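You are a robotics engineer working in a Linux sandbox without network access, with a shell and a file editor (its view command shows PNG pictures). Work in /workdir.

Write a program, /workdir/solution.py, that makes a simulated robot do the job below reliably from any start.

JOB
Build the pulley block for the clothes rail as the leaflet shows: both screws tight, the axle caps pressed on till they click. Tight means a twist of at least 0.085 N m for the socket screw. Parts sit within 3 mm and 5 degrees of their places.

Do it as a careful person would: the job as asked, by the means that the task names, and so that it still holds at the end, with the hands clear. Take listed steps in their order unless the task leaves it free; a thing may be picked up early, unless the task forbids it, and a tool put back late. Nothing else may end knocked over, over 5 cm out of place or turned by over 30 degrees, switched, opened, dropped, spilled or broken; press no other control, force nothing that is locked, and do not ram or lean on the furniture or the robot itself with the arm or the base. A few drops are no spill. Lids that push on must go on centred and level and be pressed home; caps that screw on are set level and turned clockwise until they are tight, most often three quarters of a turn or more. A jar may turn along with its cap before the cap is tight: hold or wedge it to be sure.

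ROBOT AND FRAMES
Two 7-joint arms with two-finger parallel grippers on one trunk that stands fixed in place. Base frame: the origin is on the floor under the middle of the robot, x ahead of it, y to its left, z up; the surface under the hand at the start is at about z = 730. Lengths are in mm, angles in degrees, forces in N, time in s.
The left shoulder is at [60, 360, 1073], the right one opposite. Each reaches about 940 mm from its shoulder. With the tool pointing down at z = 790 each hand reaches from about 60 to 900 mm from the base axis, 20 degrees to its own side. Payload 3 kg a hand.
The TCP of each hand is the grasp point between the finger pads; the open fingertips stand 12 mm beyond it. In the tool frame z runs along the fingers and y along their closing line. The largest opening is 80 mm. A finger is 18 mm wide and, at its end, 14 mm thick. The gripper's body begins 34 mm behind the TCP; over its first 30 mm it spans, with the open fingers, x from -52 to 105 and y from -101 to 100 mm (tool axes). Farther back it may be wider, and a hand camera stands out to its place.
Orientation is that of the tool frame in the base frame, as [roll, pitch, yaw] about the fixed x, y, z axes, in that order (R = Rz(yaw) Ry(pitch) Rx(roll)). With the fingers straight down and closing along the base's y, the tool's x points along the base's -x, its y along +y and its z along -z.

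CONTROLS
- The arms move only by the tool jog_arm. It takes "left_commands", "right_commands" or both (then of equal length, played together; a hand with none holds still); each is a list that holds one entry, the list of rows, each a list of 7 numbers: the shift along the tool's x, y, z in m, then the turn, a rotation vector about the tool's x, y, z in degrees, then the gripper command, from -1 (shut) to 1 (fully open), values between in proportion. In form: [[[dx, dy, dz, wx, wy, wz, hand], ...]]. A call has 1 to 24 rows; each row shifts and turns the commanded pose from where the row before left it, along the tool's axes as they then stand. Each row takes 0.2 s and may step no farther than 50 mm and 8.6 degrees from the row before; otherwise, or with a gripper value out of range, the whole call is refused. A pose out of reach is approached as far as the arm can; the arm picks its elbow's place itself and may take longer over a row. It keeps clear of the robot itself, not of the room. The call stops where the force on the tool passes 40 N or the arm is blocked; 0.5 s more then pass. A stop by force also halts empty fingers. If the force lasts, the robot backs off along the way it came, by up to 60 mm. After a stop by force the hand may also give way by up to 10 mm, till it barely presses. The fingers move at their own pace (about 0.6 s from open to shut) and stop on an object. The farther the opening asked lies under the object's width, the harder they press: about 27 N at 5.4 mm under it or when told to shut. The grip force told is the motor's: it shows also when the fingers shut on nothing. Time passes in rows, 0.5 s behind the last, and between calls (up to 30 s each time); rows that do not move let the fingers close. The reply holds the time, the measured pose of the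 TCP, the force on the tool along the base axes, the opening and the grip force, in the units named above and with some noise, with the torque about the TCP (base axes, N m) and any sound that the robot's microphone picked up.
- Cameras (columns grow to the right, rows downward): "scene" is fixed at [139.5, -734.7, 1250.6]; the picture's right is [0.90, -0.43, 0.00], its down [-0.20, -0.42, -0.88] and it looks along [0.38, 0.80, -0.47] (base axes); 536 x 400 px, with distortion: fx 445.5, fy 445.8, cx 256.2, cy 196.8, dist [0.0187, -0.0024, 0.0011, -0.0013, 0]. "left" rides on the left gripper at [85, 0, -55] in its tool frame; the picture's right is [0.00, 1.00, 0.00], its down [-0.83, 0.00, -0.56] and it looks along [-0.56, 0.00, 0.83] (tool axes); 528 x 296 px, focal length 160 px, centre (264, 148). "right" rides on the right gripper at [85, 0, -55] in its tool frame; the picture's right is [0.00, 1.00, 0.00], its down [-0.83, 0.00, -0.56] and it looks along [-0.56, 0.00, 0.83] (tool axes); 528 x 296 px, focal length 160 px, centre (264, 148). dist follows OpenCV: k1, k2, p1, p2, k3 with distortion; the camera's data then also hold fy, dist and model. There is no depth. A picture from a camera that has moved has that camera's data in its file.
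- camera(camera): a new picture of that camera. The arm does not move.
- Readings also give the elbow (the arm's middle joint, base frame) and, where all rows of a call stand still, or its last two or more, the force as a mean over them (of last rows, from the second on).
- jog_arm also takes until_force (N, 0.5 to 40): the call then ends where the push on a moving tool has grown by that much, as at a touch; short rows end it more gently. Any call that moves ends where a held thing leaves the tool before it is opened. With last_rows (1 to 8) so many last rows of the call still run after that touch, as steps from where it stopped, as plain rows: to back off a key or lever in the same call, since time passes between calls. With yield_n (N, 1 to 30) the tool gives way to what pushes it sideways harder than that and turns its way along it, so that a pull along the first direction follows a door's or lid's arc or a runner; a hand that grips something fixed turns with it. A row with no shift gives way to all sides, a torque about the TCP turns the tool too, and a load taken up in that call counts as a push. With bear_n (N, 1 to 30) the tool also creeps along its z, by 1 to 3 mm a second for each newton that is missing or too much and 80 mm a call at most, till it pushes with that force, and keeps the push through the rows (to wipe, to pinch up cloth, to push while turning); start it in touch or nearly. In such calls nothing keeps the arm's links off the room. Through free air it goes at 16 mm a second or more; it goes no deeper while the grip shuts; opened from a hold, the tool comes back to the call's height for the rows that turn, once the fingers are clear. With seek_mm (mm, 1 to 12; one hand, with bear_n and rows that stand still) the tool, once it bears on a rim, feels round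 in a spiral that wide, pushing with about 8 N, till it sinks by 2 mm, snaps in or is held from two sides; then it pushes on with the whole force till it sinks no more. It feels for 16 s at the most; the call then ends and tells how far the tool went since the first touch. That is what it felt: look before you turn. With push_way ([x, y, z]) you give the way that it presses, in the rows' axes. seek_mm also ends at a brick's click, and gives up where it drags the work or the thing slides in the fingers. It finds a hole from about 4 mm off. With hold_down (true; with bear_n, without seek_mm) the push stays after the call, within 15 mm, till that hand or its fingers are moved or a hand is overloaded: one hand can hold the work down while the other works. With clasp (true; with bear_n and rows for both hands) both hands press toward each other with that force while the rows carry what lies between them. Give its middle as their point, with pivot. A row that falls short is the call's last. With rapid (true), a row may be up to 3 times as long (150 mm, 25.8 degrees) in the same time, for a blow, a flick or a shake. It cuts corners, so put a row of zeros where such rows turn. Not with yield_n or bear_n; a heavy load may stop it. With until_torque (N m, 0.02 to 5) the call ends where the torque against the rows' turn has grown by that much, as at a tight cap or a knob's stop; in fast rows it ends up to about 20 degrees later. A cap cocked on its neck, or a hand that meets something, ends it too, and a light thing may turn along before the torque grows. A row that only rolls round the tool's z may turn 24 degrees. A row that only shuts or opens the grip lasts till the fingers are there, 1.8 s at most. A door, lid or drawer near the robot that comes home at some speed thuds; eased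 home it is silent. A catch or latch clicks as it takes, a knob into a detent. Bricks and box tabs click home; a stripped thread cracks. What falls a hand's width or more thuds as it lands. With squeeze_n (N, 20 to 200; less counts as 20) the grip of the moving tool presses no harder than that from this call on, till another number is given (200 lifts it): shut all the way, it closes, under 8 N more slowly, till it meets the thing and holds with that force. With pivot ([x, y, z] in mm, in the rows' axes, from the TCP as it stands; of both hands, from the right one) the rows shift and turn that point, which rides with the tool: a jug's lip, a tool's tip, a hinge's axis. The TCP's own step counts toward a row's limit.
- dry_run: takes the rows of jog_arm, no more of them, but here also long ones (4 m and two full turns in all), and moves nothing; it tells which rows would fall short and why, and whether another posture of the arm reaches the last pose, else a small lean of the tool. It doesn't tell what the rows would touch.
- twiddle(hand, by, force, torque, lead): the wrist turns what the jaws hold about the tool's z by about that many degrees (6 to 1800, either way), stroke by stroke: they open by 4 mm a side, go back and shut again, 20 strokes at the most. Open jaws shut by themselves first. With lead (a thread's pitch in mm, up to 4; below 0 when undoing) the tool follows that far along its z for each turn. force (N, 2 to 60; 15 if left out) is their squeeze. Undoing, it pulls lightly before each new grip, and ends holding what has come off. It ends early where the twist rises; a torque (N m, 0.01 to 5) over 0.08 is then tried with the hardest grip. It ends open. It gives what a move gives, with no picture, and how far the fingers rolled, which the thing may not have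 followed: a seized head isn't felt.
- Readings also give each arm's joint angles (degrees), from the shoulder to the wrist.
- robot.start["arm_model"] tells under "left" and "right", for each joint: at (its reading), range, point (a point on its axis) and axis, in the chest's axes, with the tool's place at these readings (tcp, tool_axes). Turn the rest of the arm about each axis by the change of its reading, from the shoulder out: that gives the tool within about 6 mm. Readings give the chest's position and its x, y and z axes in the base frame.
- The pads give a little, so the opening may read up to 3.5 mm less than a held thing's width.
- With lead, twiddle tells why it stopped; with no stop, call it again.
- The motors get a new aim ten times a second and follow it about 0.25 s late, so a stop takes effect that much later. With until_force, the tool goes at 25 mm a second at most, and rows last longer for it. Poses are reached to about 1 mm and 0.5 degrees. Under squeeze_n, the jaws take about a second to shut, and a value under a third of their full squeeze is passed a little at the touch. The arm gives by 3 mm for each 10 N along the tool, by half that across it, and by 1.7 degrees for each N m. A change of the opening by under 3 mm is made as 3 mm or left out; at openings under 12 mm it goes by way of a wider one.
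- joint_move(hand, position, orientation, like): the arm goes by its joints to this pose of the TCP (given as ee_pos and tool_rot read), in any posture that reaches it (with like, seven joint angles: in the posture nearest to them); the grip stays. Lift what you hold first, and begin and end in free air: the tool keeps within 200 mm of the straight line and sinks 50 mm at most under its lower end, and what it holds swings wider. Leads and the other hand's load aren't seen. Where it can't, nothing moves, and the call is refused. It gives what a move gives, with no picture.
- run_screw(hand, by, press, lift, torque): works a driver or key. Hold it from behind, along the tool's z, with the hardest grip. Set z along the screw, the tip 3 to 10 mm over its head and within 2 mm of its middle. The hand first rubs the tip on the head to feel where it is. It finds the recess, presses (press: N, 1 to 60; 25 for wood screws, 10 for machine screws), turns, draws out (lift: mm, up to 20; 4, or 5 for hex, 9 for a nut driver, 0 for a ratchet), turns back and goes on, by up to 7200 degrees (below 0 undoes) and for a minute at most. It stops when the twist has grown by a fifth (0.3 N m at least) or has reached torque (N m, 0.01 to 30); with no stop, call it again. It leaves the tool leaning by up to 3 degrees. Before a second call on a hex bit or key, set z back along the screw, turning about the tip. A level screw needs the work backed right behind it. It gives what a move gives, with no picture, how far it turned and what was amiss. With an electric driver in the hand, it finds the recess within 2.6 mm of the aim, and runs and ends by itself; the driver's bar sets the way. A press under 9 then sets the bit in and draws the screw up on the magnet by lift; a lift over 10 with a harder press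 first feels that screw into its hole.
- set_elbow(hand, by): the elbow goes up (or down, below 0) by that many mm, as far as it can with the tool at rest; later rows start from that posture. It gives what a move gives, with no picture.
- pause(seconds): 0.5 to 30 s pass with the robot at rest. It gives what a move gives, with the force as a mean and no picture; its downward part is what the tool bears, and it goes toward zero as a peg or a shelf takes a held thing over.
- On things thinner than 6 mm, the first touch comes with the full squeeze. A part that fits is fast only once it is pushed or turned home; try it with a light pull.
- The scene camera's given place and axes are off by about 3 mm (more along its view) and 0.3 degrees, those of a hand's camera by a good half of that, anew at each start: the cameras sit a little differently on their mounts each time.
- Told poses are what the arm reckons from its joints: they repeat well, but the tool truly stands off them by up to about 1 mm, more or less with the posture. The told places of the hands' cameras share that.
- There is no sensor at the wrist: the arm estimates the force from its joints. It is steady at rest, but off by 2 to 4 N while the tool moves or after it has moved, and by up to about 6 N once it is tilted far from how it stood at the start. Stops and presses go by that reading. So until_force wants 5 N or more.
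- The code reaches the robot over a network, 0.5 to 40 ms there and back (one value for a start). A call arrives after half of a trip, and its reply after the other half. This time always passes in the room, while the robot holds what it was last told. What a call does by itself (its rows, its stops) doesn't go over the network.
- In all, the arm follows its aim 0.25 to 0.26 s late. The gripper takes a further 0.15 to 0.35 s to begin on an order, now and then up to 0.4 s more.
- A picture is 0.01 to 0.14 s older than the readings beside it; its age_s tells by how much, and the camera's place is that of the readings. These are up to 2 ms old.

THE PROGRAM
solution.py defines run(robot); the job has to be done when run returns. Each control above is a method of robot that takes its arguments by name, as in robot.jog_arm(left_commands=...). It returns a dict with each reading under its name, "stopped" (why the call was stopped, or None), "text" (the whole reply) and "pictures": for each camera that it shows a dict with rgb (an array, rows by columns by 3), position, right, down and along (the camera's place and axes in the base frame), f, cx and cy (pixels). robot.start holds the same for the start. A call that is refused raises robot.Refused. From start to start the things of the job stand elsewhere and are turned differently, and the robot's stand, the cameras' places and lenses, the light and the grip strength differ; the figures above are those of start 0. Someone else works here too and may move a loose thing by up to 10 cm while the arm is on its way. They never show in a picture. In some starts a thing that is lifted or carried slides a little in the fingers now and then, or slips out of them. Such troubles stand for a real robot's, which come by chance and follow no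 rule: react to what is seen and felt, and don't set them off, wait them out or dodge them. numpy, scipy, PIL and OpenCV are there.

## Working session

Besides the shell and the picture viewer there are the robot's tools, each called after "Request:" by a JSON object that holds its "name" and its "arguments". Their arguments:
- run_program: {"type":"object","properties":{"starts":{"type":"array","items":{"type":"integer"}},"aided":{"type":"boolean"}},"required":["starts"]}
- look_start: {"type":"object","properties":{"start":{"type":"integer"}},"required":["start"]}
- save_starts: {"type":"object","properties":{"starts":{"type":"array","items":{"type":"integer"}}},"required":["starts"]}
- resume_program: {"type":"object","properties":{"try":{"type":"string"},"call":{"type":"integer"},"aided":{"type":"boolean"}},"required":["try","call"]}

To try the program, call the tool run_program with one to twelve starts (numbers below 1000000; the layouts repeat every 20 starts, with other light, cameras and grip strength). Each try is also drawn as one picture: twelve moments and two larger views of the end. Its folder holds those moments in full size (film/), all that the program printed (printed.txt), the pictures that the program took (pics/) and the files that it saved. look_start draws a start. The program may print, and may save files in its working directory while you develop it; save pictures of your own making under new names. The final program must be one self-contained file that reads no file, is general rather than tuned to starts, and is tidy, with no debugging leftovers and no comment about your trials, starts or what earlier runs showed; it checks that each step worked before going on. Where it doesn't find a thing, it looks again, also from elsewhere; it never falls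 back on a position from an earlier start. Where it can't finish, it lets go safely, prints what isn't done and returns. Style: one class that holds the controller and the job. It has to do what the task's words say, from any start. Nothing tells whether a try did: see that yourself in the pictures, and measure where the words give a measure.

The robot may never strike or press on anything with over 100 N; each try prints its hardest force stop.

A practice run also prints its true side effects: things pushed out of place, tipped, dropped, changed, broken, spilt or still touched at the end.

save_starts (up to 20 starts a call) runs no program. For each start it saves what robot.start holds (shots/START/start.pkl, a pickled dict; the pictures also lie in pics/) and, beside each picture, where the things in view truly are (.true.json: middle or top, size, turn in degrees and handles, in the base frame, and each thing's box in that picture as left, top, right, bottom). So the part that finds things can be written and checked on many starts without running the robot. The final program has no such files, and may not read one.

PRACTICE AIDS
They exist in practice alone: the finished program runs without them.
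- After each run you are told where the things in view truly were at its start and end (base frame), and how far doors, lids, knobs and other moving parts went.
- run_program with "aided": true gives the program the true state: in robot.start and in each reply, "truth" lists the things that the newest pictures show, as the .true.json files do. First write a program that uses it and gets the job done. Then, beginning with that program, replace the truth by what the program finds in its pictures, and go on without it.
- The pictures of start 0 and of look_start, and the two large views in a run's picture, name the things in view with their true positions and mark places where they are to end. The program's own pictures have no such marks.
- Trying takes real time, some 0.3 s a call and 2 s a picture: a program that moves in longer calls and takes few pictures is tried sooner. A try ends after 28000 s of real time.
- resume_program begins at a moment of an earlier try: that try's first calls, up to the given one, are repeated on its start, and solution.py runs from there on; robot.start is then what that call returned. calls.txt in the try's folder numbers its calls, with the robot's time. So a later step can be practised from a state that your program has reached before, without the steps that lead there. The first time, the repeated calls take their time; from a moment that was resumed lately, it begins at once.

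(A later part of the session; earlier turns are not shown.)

```bash
cd /workdir; ls; ls dev; cat dev/p1.py
```

```text
a.png
b.png
dev
layouts.txt
m0.png
m1.png
pics
runs
shots
solution.py
start0
base0.py
base1.py
cal.pkl
collect.py
hand_ov.py
ld.py
mont.py
p1.py
shapes.py
t_cal.py
t_cal2.py
t_col.py
t_col2.py
t_det.py
t_parts.py
tv.py
vt.py
from types import SimpleNamespace as Record

import cv2
import numpy as np
from scipy.spatial.distance import cdist
from scipy.spatial.transform import Rotation


TABLE, BOARD = 730, 742


def pose(position=(0, 0, 0), yaw=0, pitch=0, roll=0):
    matrix = np.eye(4)
    matrix[:3, :3] = Rotation.from_euler('xyz', [roll, pitch, yaw], degrees=True).as_matrix()
    matrix[:3, 3] = position
    return matrix


def carry(matrix, points):
    return np.asarray(points, float) @ matrix[:3, :3].T + matrix[:3, 3]


def nudged(matrix, change):
    """Shift a pose (mm) and turn it about its own origin (degrees), in the outer frame's axes."""
    result = matrix.copy()
    result[:3, :3] = Rotation.from_rotvec(change[3:6], degrees=True).as_matrix() @ matrix[:3, :3]
    result[:3, 3] += change[:3]
    return result


def slab(x, y, z, radius=0):
    """An upright prism with rounded corners, given by its spans."""
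    return (np.mean(x), np.mean(y), np.ptp(x) / 2, np.ptp(y) / 2, radius, *z)


def disc(radius, z, x=0, y=0):
    return (x, y, radius, radius, radius, *z)


def prism_distance(prisms, points, longer=0):
    x, y, half_x, half_y, radius, low, high = prisms.T
    dx = np.abs(points[..., 0, None] - x) - half_x + radius
    dy = np.abs(points[..., 1, None] - y) - half_y + radius
    side = np.hypot(np.maximum(dx, 0), np.maximum(dy, 0)) + np.minimum(np.maximum(dx, dy), 0) - radius
    end = np.maximum(low - points[..., 2, None], points[..., 2, None] - high) - longer
    return (np.hypot(np.maximum(side, 0), np.maximum(end, 0)) + np.minimum(np.maximum(side, end), 0)).min(-1)


def distance(body, points):
    """Signed distance of points, in the body's own frame, from its surface."""
    outside = prism_distance(body.solids, points)
    if len(body.holes):
        return np.maximum(outside, -prism_distance(body.holes, points, longer=0.5))
    return outside


def outline(prism, spacing):
    """Points round a prism's foot and the directions of its rim there."""
    x, y, half_x, half_y, radius, low, _ = prism
    angles = np.radians([np.linspace(a, a + 90, 13) for a in (0, 90, 180, 270)])
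    corners = np.array([[1, 1], [-1, 1], [-1, -1], [1, -1]]) * [half_x - radius, half_y - radius]
    path = (corners[:, None] + radius * np.stack([np.cos(angles), np.sin(angles)], -1)).reshape(-1, 2)
    path = np.vstack([path, path[:1]]) + [x, y]
    length = np.r_[0, np.cumsum(np.linalg.norm(np.diff(path, axis=0), axis=1))]
    count = max(12, int(length[-1] / spacing))
    marks = (np.arange(count) + 0.5) * length[-1] / count
    behind, ahead = (np.stack([np.interp(marks + d, length, path[:, 0]), np.interp(marks + d, length, path[:, 1]),
                               np.full(count, low)], -1) for d in (-0.2, 0.2))
    return (behind + ahead) / 2, (ahead - behind) * length[-1] / count / 0.4


def shape(solids, holes=(), spacing=1.5, **facts):
    """A body of upright prisms with prisms cut out of it, and points along all their rims."""
    body = Record(solids=np.array(solids, float), holes=np.array(holes, float).reshape(-1, 7), spacing=spacing, **facts)
    body.outlines = [(prism, *outline(prism, spacing)) for prism in [*body.solids, *body.holes]]
    body.rims = np.vstack([points + [0, 0, lift] for prism, points, _ in body.outlines for lift in (0, prism[6] - prism[5])])
    body.steps = np.vstack([steps for _, _, steps in body.outlines for _ in range(2)])
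    on_surface = np.abs(distance(body, body.rims)) < 0.2
    body.rims, body.steps = body.rims[on_surface], body.steps[on_surface]
    body.radius = np.linalg.norm(body.rims, axis=1).max()
    return body


def visible_edges(body, to_camera):
    """The rims and upright contours of a body that a camera can see: points and steps along them."""
    eye = np.linalg.inv(to_camera)[:3, 3]
    points, steps = [body.rims], [body.steps]
    for x, y, half_x, half_y, radius, low, high in body.solids:
        corners = np.array([[1, 1], [-1, 1], [-1, -1], [1, -1]]) * [half_x - radius, half_y - radius] + [x, y]
        if radius:
            rays = eye[:2] - corners
            gaps = np.maximum(np.linalg.norm(rays, axis=1), radius)
            angles = np.arctan2(rays[:, 1], rays[:, 0]) + np.outer([1, -1], np.arccos(radius / gaps))
            corners = np.unique((corners + radius * np.stack([np.cos(angles), np.sin(angles)], -1)).reshape(-1, 2), axis=0)
        count = max(1, round((high - low) / body.spacing))
        heights = low + (np.arange(count) + 0.5) * (high - low) / count
        lines = np.array([[*corner, z] for corner in corners for z in heights])
        lines = lines[np.abs(distance(body, lines)) < 0.05]
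        points.append(lines)
        steps.append(np.tile([0, 0, (high - low) / count], (len(lines), 1)))
    points, steps = np.vstack(points), np.vstack(steps)
    rays = eye - points
    rays /= np.linalg.norm(rays, axis=1, keepdims=True)
    marks = np.r_[0.6, np.arange(1.5, min(2 * body.radius, 45), 1.5)]
    seen = distance(body, points[:, None] + rays[:, None] * marks[:, None]).min(1) > -0.1
    return points[seen], steps[seen]


def pixels(view, points):
    """Where points in the camera's frame lie in the picture."""
    return points[..., :2] / np.maximum(points[..., 2:], 1) * view.focal + view.centre


def sample(image, spots):
    flat = spots.reshape(-1, spots.shape[-2], 2).astype(np.float32)
    values = cv2.remap(image, flat, None, cv2.INTER_LINEAR, borderMode=cv2.BORDER_CONSTANT)
    return values.reshape(spots.shape[:-1] + image.shape[2:])


def heights_at(terrain, points):
    rows = np.clip(np.rint(points[..., 0]).astype(int), 0, terrain.shape[0] - 1)
    columns = np.clip(np.rint(points[..., 1]).astype(int) + terrain.shape[1] // 2, 0, terrain.shape[1] - 1)
    return terrain[rows, columns]


def prism_corners(prism):
    foot = outline(prism, 3)[0]
    return np.vstack([foot, foot + [0, 0, prism[6] - prism[5]]])


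def stamp(terrain, body, place):
    """Raise the terrain, a map of heights with a cell for each square millimetre, to cover a body."""
    for prism in body.solids:
        points = carry(place, prism_corners(prism))
        cells = np.rint(points[:, 1::-1] + [terrain.shape[1] // 2, 0]).astype(np.int32)
        covered = cv2.fillConvexPoly(np.zeros(terrain.shape, np.uint8), cv2.convexHull(cells), 1) > 0
        terrain[covered] = np.maximum(terrain[covered], points[:, 2].max())


def hide(mask, view, points):
    """Blank the part of a picture that some points in the base frame enclose."""
    spots = pixels(view, carry(np.linalg.inv(view.camera), points))
    cv2.fillConvexPoly(mask, cv2.convexHull(np.clip(np.rint(spots), -4000, 4000).astype(np.int32)), 0)


def drawn_edges(view, body, to_camera, terrain=None):
    """Visible edge points of a body with their pixels, normals and weights in the picture."""
    points, steps = visible_edges(body, to_camera)
    spots = pixels(view, carry(to_camera, points))
    along = pixels(view, carry(to_camera, points + steps)) - spots
    lengths = np.linalg.norm(along, axis=1) + 1e-6
    normals = along[:, ::-1] * [1, -1] / lengths[:, None]
    overlap = np.exp(-0.5 * cdist(spots, spots, 'sqeuclidean') / 1.2 ** 2) * (normals @ normals.T) ** 2 @ lengths
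    weights = lengths / np.maximum(1, overlap / 3)
    if terrain is not None:
        world = carry(view.camera @ to_camera, points)
        rays = world[:, None] + (view.camera[:3, 3] - world)[:, None] * np.linspace(0.005, 0.6, 50)[:, None]
        weights = weights * (heights_at(terrain, rays) < rays[..., 2] + 2).all(1)
    return Record(points=points, spots=spots, normals=normals, weights=weights)


def ramp(values, low, high):
    return np.clip((values - low) / (high - low), 0, 1)


def colour_maps(view, board_colour):
    """How much each pixel looks like each of the parts' materials, judged against the board."""
    logs = np.log(view.image + 6) - board_colour
    red, blue = logs[..., 0] - logs[..., 1], logs[..., 2] - logs[..., 1]
    window = int(np.clip(75 * view.focal / (view.camera[2, 3] - TABLE), 20, 100)) * 2 + 1
    around = np.log(cv2.medianBlur(view.image.astype(np.uint8), window) + 6.0) - board_colour
    bright = logs[..., 1] - around[..., 1]
    neutral = ramp(np.abs(red - blue), 0.4, 0.2) * ramp(np.abs(red + blue - 0.1), 0.3, 0.2)
    unlike = np.linalg.norm(logs - around - bright[..., None], axis=2)
    maps = {'red': ramp(red + blue, 0.25, 0.45) * ramp(red, 0.3, 0.5),
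            'blue': ramp(blue, 0.14, 0.28),
            'yellow': np.maximum(ramp(red + blue, -0.05, -0.25), ramp(bright, 0.5, 0.8) * ramp(red + blue, 0.06, 0)),
            'white': ramp(bright, 0.15, 0.4) * neutral,
            'black': ramp(bright, -0.15, -0.45) * neutral,
            'steel': np.maximum(ramp(np.abs(bright), 0.1, 0.3), ramp(unlike, 0.05, 0.12)) * neutral,
            'wood': ramp(bright, 0.1, 0.3) * ramp(red - blue, 0.15, 0.25)}
    return {name: values.astype(np.float32) for name, values in maps.items()}


def edge_support(views, body, place, shifts=np.zeros((1, 3)), reach=1.0, terrain=None):
    """For each shift of a body, the share of its edges in view that the pictures show, and their length."""
    shown, length = np.zeros(len(shifts)), np.zeros(len(shifts))
    for view in views:
        to_view = np.linalg.inv(view.camera)
        edges = drawn_edges(view, body, to_view @ place, terrain)
        spots = pixels(view, carry(to_view, carry(place, edges.points) + shifts[:, None]))
        sides = spots + reach * edges.normals, spots - reach * edges.normals
        first, second = (sample(view.image, side) for side in sides)
        contrast = (((first - second) / (first + second + 20)) ** 2).sum(-1)
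        support = contrast / (contrast + 0.12 ** 2 * reach)
        if view.colours:
            support *= 0.5 + 0.5 * np.maximum(*(sample(view.colours[body.colour], side) for side in sides))
        weights = edges.weights * (sample(view.clear, spots) > 0.99)
        shown += (support * weights).sum(1)
        length += weights.sum(1)
    return shown / (length + 10), length


def fit_edges(pairs, relative, spread, widths=(2.0, 1.0, 0.7), terrain=None):
    """Find the parameters under which the bodies' edges lie on the pictures' edges.

    pairs: (view, body); relative(parameters): each body's pose in its camera; spread: how far
    each parameter may be off; widths: the search range of each round, in pixels.
    """
    spread = np.asarray(spread, float)
    free = np.flatnonzero(spread)
    found = np.zeros(len(spread))
    for width in widths:
        offsets = np.arange(-3 * width - 1, 3 * width + 1.01, 0.25)
        moved = [relative(found + 0.01 * spread[k] * np.eye(len(spread))[k]) for k in free]
        slopes, profiles, weights = [], [], []
        for index, ((view, body), to_camera) in enumerate(zip(pairs, relative(found))):
            edges = drawn_edges(view, body, to_camera, terrain)
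            slopes.append(np.stack([((pixels(view, carry(poses[index], edges.points)) - edges.spots) * edges.normals).sum(1)
                                    for poses in moved], 1) * 100)
            colours = sample(view.image, edges.spots[:, None] + edges.normals[:, None] * offsets[:, None])
            rises = (colours[:, 4:] - colours[:, :-4]) / (colours.mean(1, keepdims=True) + 10)
            profiles.append(np.linalg.norm(rises, axis=2))
            weights.append(edges.weights * (sample(view.clear, edges.spots) > 0.99))
        slopes, profiles, weights = np.vstack(slopes), np.vstack(profiles), np.concatenate(weights)
        offsets, before = offsets[2:-2], found[free] / spread[free]
        change = np.zeros(len(free))
        for _ in range(12):
            near = np.exp(-0.5 * ((offsets - (slopes @ change)[:, None]) / width) ** 2)
            votes = (profiles / 0.12) ** 4 * near + 1e-9
            targets = votes @ offsets / votes.sum(1)
            strength = (profiles * near).max(1)
            trust = weights * strength ** 2 / (strength ** 2 + 0.15 ** 2)
            trust = trust / (1 + ((targets - slopes @ change) / width) ** 2) / width ** 2
            change = np.linalg.solve((slopes.T * trust) @ slopes + np.eye(len(free)), slopes.T @ (trust * targets) - before)
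        found[free] += change * spread[free]
    return found


def lean_of(place):
    """The angle between a pose's z axis and the vertical."""
    return np.degrees(np.arccos(np.clip(place[2, 2], -1, 1)))


def grid(span, step):
    marks = np.arange(-(span // step), span // step + 1) * step
    return np.array([(x, y, 0.0) for x in marks for y in marks])


def settle_on_edges(views, body, place, spread, terrain):
    """Refine a pose; gives it with the share and the length of its edges that the pictures show."""
    spread = [*spread[:5], 0 if body.round and lean_of(place) % 180 < 1 else spread[5]]
    change = fit_edges([(view, body) for view in views],
                       lambda change: [np.linalg.inv(view.camera) @ nudged(place, change) for view in views],
                       spread, terrain=terrain)
    place = nudged(place, change)
    share, length = edge_support(views, body, place, terrain=terrain)
    return Record(body=body, place=place, share=share[0], length=length[0], merit=(share[0] - 0.3) * length[0] ** 0.5)


def confirm(views, body, place, terrain, span=3):
    """Find a body within a few millimetres of a pose that it is expected to have."""
    shifts = grid(span, 1)
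    best = shifts[np.argmax(edge_support(views, body, place, shifts, terrain=terrain)[0])]
    return settle_on_edges(views, body, nudged(place, [*best, 0, 0, 0]), [2, 2, 0.5, 0, 0, 3], terrain)


def recognise(views, body, near, terrain, span):
    """Find how a body rests near a point: standing, lying, upside down or leaning on something."""
    ground = cv2.erode(terrain, np.ones((5, 5)))
    uneven = np.ptp(heights_at(terrain, near + grid(body.radius + 3, 3))) > 3
    step = np.mean([np.linalg.norm(view.camera[:3, 3] - near) / view.focal for view in views]) * 1.5
    shifts, guesses = grid(span, step), []
    for stable, attitude in [(True, a) for a in body.rests] + [(False, a) for a in body.leans if uneven]:
        rims, places = carry(attitude, body.rims), near - carry(attitude, body.middle) + shifts
        places[:, 2] = (heights_at(ground, rims[::2] + places[:, None]) - rims[::2, 2]).max(1)
        place = nudged(attitude, [*np.median(places, 0), 0, 0, 0])
        share, length = edge_support(views, body, place, places - place[:3, 3], reach=1.8)
        merits = (share - 0.3) * length ** 0.5
        guesses.append((merits.max(), stable, nudged(attitude, [*places[np.argmax(merits)], 0, 0, 0])))
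    guesses.sort(key=lambda guess: -guess[0])
    fits = [settle_on_edges(views, body, place, [3, 3, 0.5, 0, 0, 8], terrain)
            for _, _, place in [guess for guess in guesses if guess[1]][:4]]
    for _, _, place in [guess for guess in guesses if not guess[1]][:4]:
        fit = settle_on_edges(views, body, place, [3, 3, 3, 8, 8, 8], terrain)
        fit.merit *= 0.92
        if min(abs(lean_of(fit.place) - lean_of(rest)) for rest in body.rests) > 8:
            fits.append(fit)
    fits.sort(key=lambda fit: -fit.merit)
    fits[0].rivals = fits[1:]  # DEV
    return fits[0]


def colour_peaks(views, body, area, terrain, known, count):
    """The cells of an area (rows by columns of base points, 3 mm apart) most like a body in colour."""
    total, seen = np.zeros(area.shape[:2], np.float32), np.zeros(area.shape[:2], np.float32)
    for view in views:
        colour = view.colours[body.colour].copy()
        for other in known:
            if other.body.colour == body.colour:
                for prism in other.body.solids:
                    hide(colour, view, carry(other.place, prism_corners(prism + [0, 0, 3, 3, 3, -2, 2])))
        spots = pixels(view, carry(np.linalg.inv(view.camera), area))
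        weight = sample(view.clear, spots) / (((area - view.camera[:3, 3]) ** 2).sum(-1) / 300 ** 2)
        total += sample(colour, spots) * weight
        seen += weight
    likeness = total / (seen + 0.05)
    size = min(body.radius, 25) / 3
    likeness = cv2.GaussianBlur(likeness, (0, 0), 0.55 * size) - 0.5 * cv2.GaussianBlur(likeness, (0, 0), 1.5 * size)
    peaks = []
    while len(peaks) < count and likeness.max() > 0.06:
        peaks.append(area[np.unravel_index(np.argmax(likeness), likeness.shape)])
        likeness[np.linalg.norm(area - peaks[-1], axis=2) < 1.3 * body.radius] = 0
    return peaks
```

```bash
cd /workdir/dev; cat shapes.py; cat tv.py; cat t_cal2.py; cat t_det.py
```

```text
from p1 import *
def attitudes(leans, step=20, turn=360):
    return [pose(yaw=yaw, pitch=lean) for lean in leans for yaw in (range(0, turn, step) if lean % 180 else [0])]

def part(name, colour, solids, holes, rests, leans, middle=(0, 0, 0), round=True, **facts):
    return shape(solids, holes, name=name, colour=colour, rests=rests, leans=leans, middle=middle, round=round, **facts)

def sheave(name, colour, r):
    return part(name, colour, [disc(r, (5.7, 7.5)), disc(r, (-7.5, -5.7)), disc(r - 6, (-5.7, 5.7))], [disc(8.2, (-7.5, 7.5))],
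                attitudes([0]) + attitudes([90], 15, 180), attitudes([15, 30, 48], 30))
PLATE = slab((-26, 26), (-87, 91), (-6, 6), 14)
AXLE_HOLES = [disc(5.2, (-6, 6), y=25), disc(5.2, (-6, 6), y=-25)]
LOWER = shape([PLATE], AXLE_HOLES + [disc(3, (-6, 2), y=71), disc(3, (-6, 2), y=-65), disc(10.5, (2, 6), y=-65),
                                    slab((-15.3, 15.3), (55.3, 87.5), (2, 6))], spacing=2, colour='black', round=False)
UPPER = shape([PLATE], AXLE_HOLES + [disc(3.3, (-6, 6), y=71), disc(3.3, (-6, 6), y=-65)], spacing=2, colour='wood', round=False)
def eye(yc=32.5,R=15,r=8,t=3.5,z=0):
  return part('hanging eye','blue',[slab((-15, 15), (-15, 15), (-11, 11)), disc(R, (z-t, z+t), y=yc)], [disc(3.3, (-11, 11)), disc(r, (z-t, z+t), y=yc)],
     [pose(yaw=y,pitch=p) for y in range(0,360,15) for p in (0,90)], [pose(yaw=y,roll=r) for y in range(0,360,15) for r in (-17,20)],middle=(0,11,0),round=False)
P = {
 'axle': part('axle','steel',[disc(5, (-23, 23))],[],attitudes([90],10,180),attitudes([70],15)),
 'socket screw': part('screw','steel',[disc(3, (-23, 17)), disc(5, (17, 23))], [disc(2.6, (19, 23))],attitudes([87],10),attitudes([70,108],15)),
 'flanged bush': part('bush','yellow',[disc(12, (-8.75, -6.75)), disc(8, (-6.75, 8.75))], [disc(5.2, (-8.75, 8.75))],attitudes([0,104,180]),attitudes([20,40,75,140],30)),
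 'large sheave': sheave('large','white',25), 'small sheave': sheave('small','red',20),
 'spacer': part('spacer','blue',[disc(9.8, (-11, 11))], [disc(3.3, (-11, 11))],attitudes([0])+attitudes([90],15,180),attitudes([25,60],30)),
 'axle cap': part('cap','black',[disc(9.3, (-6.5, 4.5)), disc(8, (4.5, 6.5))], [disc(5, (-6.5, 3))],attitudes([0,90,180]),attitudes([30,60,120,150],30)),
 'hanging eye': eye(),
 'hex screwdriver': part('driver','yellow',[disc(13.3, (-28, 35)), disc(11, (35, 40)), disc(8,(-40,-28)), disc(3, (-98, -40))],[],attitudes([86],10),[]),
}
BENCH = shape([slab((-215, 155), (-289, 291), (730, 742)),
               slab((-39, 39), (-45, 46), (742, 748)), slab((-9, 9), (-96, 100), (742, 748)),
               slab((82, 114), (-72, 75), (742, 752)),
               slab((-95, -10), (153, 179), (742, 762)), slab((-45, 35), (-177, -151), (742, 762)),
               slab((50, 80), (-269, -239), (742, 790))], spacing=4, colour=None)
import sys; sys.path.insert(0,'/workdir/dev')
from p1 import *
from ld import load
import vt
def mkview(d,mount=np.eye(4)):
    c=d['pic']; T=np.eye(4); T[:3,:3]=np.stack([c['right'],c['down'],c['along']],1); T[:3,3]=c['position']
    u,_,v=np.linalg.svd(T[:3,:3]); T[:3,:3]=u@v
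    tool=pose(d['pos'],d['rot'][2],d['rot'][1],d['rot'][0])
    V=Record(rgb=c['rgb'],image=cv2.GaussianBlur(c['rgb'].astype(np.float32),(0,0),0.6),focal=c['f'],centre=np.array([c['cx'],c['cy']])-0.5,camera=T@mount,tool=tool,told=T)
    clear=np.ones(c['rgb'].shape[:2],np.float32); clear[-16:]=0; clear[:2]=0; clear[:,:2]=0; clear[:,-2:]=0
    w=d['width']/2
    for s in (1,-1):
        P=np.array([[x,s*(w+y),z] for x in (-11,11) for y,z in ((-1,13),(17,13),(-1,-36),(30,-36))])
        U=pixels(V,carry(np.linalg.inv(V.camera)@tool,P))
        cv2.fillConvexPoly(clear,cv2.convexHull(np.round(U).astype(np.int32)),0)
    V.clear=clear; V.colours=None
    return V
def overlay(V,items,k=4,box=None,gamma=.7,mask=True):
    im=cv2.resize(V.rgb,None,fx=k,fy=k,interpolation=cv2.INTER_CUBIC); im=(255*(im/255.)**gamma).astype(np.uint8)
    allp=[]
    if mask:
        cs,_=cv2.findContours(cv2.resize((V.clear<.5).astype(np.uint8),None,fx=k,fy=k,interpolation=0),cv2.RETR_LIST,cv2.CHAIN_APPROX_NONE); cv2.drawContours(im,cs,-1,(0,120,255),1)
    for body,T in items:
        e=drawn_edges(V,body,np.linalg.inv(V.camera)@T); U=(e.spots+.5)*k-.5; allp.append(U)
        for u in U:
            if 0<=u[0]<im.shape[1] and 0<=u[1]<im.shape[0]: cv2.circle(im,tuple(np.round(u*16).astype(int)),10,(255,0,255),-1,cv2.LINE_AA,4)
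    if box:
        c=np.vstack(allp); c=((c.max(0)+c.min(0))/2).astype(int); im=cv2.copyMakeBorder(im,box,box,box,box,0)
        c=np.clip(c,0,[528*k,296*k])
        im=im[c[1]:c[1]+2*box,c[0]:c[0]+2*box]
    return im[::-1,::-1].copy()
from tv import *
import time
def mk(p):
    # p: half width, y0, y1, r, hole a, hole b, sq x, sq y0, sq y1, round r, depth
    H=[disc(5.1+p[4],(-6,6),y=25),disc(5.1+p[4],(-6,6),y=-25)]
    out=[slab((-26-p[0],26+p[0]),(-87.5+p[1],90.5+p[2]),(-6,6),13+p[3])]
    d=2+p[10]
    UP=shape(out,H+[disc(3.3,(-6,6),y=71+p[5]),disc(3.3,(-6,6),y=-65+p[11])],spacing=2)
    LO=shape(out,H+[disc(3.0,(-6,d),y=71+p[5]),disc(3.0,(-6,d),y=-65+p[11]),slab((-15.5-p[6],15.5+p[6]),(55.5+p[7],87.5+p[8]),(d,6)),disc(10.5+p[9],(d,6),y=-65+p[11])],spacing=2)
    return LO,UP
def calib(D,h,LO,UP,widths=(3,2,1,.7,.7),tags=('calib','survey')):
    c=[t for t in D['truth'] if t['name']=='lower cheek'][0]['centre']; cx,cy=c[0],c[1]-1
    Vs=[mkview(d) for d in D['data'] if d['tag'] in tags and d['hand']==h]
    L=pose((cx,cy,748)); U=pose((cx+98,cy,758))
    pairs=[(V,b) for V in Vs for b in (LO,UP)]
    def parts(x): return nudged(np.eye(4),x[:6]),nudged(L,[x[6],x[7],0,0,0,x[8]]),nudged(U,[x[9],x[10],x[12],0,0,x[11]])
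    def rel(x):
        m,l,u=parts(x); return [np.linalg.inv(V.told@m)@T for V in Vs for T in (l,u)]
    x=fit_edges(pairs,rel,[2,2,2,.2,.2,.2,3,3,1,3,3,1,.1],widths)
    for V in Vs: V.camera=V.told@parts(x)[0]
    return x,parts(x),Vs
if __name__=='__main__':
  LO,UP=mk(np.zeros(12)); R=[]
  for r in ['011_start24','011_start25','011_start29','011_start32']:
    D=load(r)
    for h in ('left','right'):
        t=time.time(); x,(m,l,u),Vs=calib(D,h,LO,UP); print(r,h,' '.join('%5.2f'%v for v in x),round(time.time()-t,2)); R.append((Vs,l,u))
  # mean ortho pictures
  for name,z,k in (('a.png',6,1),('b.png',6,2)):
    acc=0;n=0
    for Vs,l,u in R:
      T=(l,u)[k-1]
      for V in Vs[2:]:
        s=9; xs=40-(np.arange(80*s)+.5)/s; ys=105-(np.arange(210*s)+.5)/s
        X,Y=np.meshgrid(xs,ys,indexing='ij'); uv=pixels(V,carry(np.linalg.inv(V.camera)@T,np.stack([X,Y,0*X+z],-1)))
        w=sample(V.clear,uv)[...,None]; acc=acc+w*sample(V.rgb.astype(np.float32),uv); n=n+w
    im=np.clip(acc/(n+1e-6)*1.5,0,255).astype(np.uint8)
    for gx in range(-40,41,5):
      for gy in range(-105,106,5): cv2.drawMarker(im,(int((105-gy)*s),int((40-gx)*s)),(255,0,0) if gx%25==0 and gy%25==0 else (0,255,255),cv2.MARKER_CROSS,5,1)
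    if k==1: a=im
  vt.save('../a.png',[a,im],1)
from t_cal2 import *
from shapes import *
from t_parts import truthpose
import pickle
CAL=pickle.load(open('cal.pkl','rb'))
def scene(r):
    D=load(r); F=pose((*CAL[r,'left'][1][:2,3]/2+CAL[r,'right'][1][:2,3]/2,0))
    known=[Record(body=BENCH,place=F),Record(body=LOWER,place=F@pose((0,0,748))),Record(body=UPPER,place=F@pose((98,0,758))),Record(body=P['hex screwdriver'],place=F@pose((65,-254,844)))]
    known+=[Record(body=P['axle'],place=F@pose((x,166,769))) for x in (-25,-80)]+[Record(body=P['socket screw'],place=F@pose((x,-164,769))) for x in (-30,20)]
    ter=np.full((1100,1400),730,np.float32)
    for k in known: stamp(ter,k.body,k.place)
    bal={}
    def view(d):
        h=d['hand']; V=mkview(d,CAL[r,h][0])
        if h not in bal:
            u=pixels(V,carry(np.linalg.inv(V.camera)@F,np.array([[x,y,742] for x in range(-200,150,10) for y in range(-280,281,10)])))
            b=np.log(sample(V.image,u)+6)[sample(V.clear,u)>.99]; bal[h]=np.median(b-b[:,1:2],0)
        V.colours=colour_maps(V,bal[h]); return V
    return D,F,known,ter,view
def desc(f): return '%s lean %3.0f share %.2f len %3.0f merit %.1f'%(np.round(f.place[:3,3]),lean_of(f.place),f.share,f.length,f.merit)
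if __name__=='__main__':
  for r in sys.argv[2:]:
    D,F,known,ter,view=scene(r); print(r)
    Vs=[view(d) for d in D['data'] if d['tag']=='survey']
    if sys.argv[1]=='s':
      xs,ys=np.meshgrid(np.arange(-228,200,3.),np.arange(-480,481,3.),indexing='ij'); area=carry(F,np.stack([xs,ys,0*xs],-1)); area[...,2]=cv2.erode(heights_at(ter,area),np.ones((13,13)))+8
      for n,cnt in (('hanging eye',1),('large sheave',1),('small sheave',1),('spacer',1),('flanged bush',2),('axle cap',2)):
        t0=time.time(); fits=[]
        for p in colour_peaks(Vs,P[n],area,ter,known,cnt+2):
            near=sorted(Vs,key=lambda V:np.linalg.norm(V.camera[:3,3]-p)+1000*(sample(V.clear,pixels(V,carry(np.linalg.inv(V.camera),p[None])))[0]<.9))[:2]
            fits.append(recognise(near,P[n],p,ter,8))
        fits.sort(key=lambda f:-f.merit)
        for i,f in enumerate(fits):
            e=min((np.linalg.norm(truthpose(t)[:3,3]-f.place[:3,3]),t['tilt']) for t in D['truth'] if t['name']==n)
            print('  %-13s'%n,'*' if i<cnt else ' ',desc(f),'err %.1f tilt %d'%e,'%.1fs'%(time.time()-t0) if i==0 else '')
        known+=fits[:cnt]
    else:
      ds=D['data']
      for d0,d in zip(ds,ds[1:]):
        n=d['tag'][:-6]
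        if d0['tag']!=n+' high' or n in ('axle','socket screw'): continue
        t=min([t for t in D['truth'] if t['name']==n],key=lambda t:np.hypot(*(np.array(t['centre'][:2])-d['pos'][:2]))); T=truthpose(t); t0=time.time()
        f=recognise([view(d0),view(d)],P[n],carry(T,P[n].middle)+[2,-2,0],ter,6)
        print('  %-13s'%n,desc(f),'err %.1f tilt %d'%(np.linalg.norm(T[:3,3]-f.place[:3,3]),t['tilt']),[(round(lean_of(g.place)),round(float(g.merit),1)) for g in f.rivals[:3]],'%.1fs'%(time.time()-t0))
```

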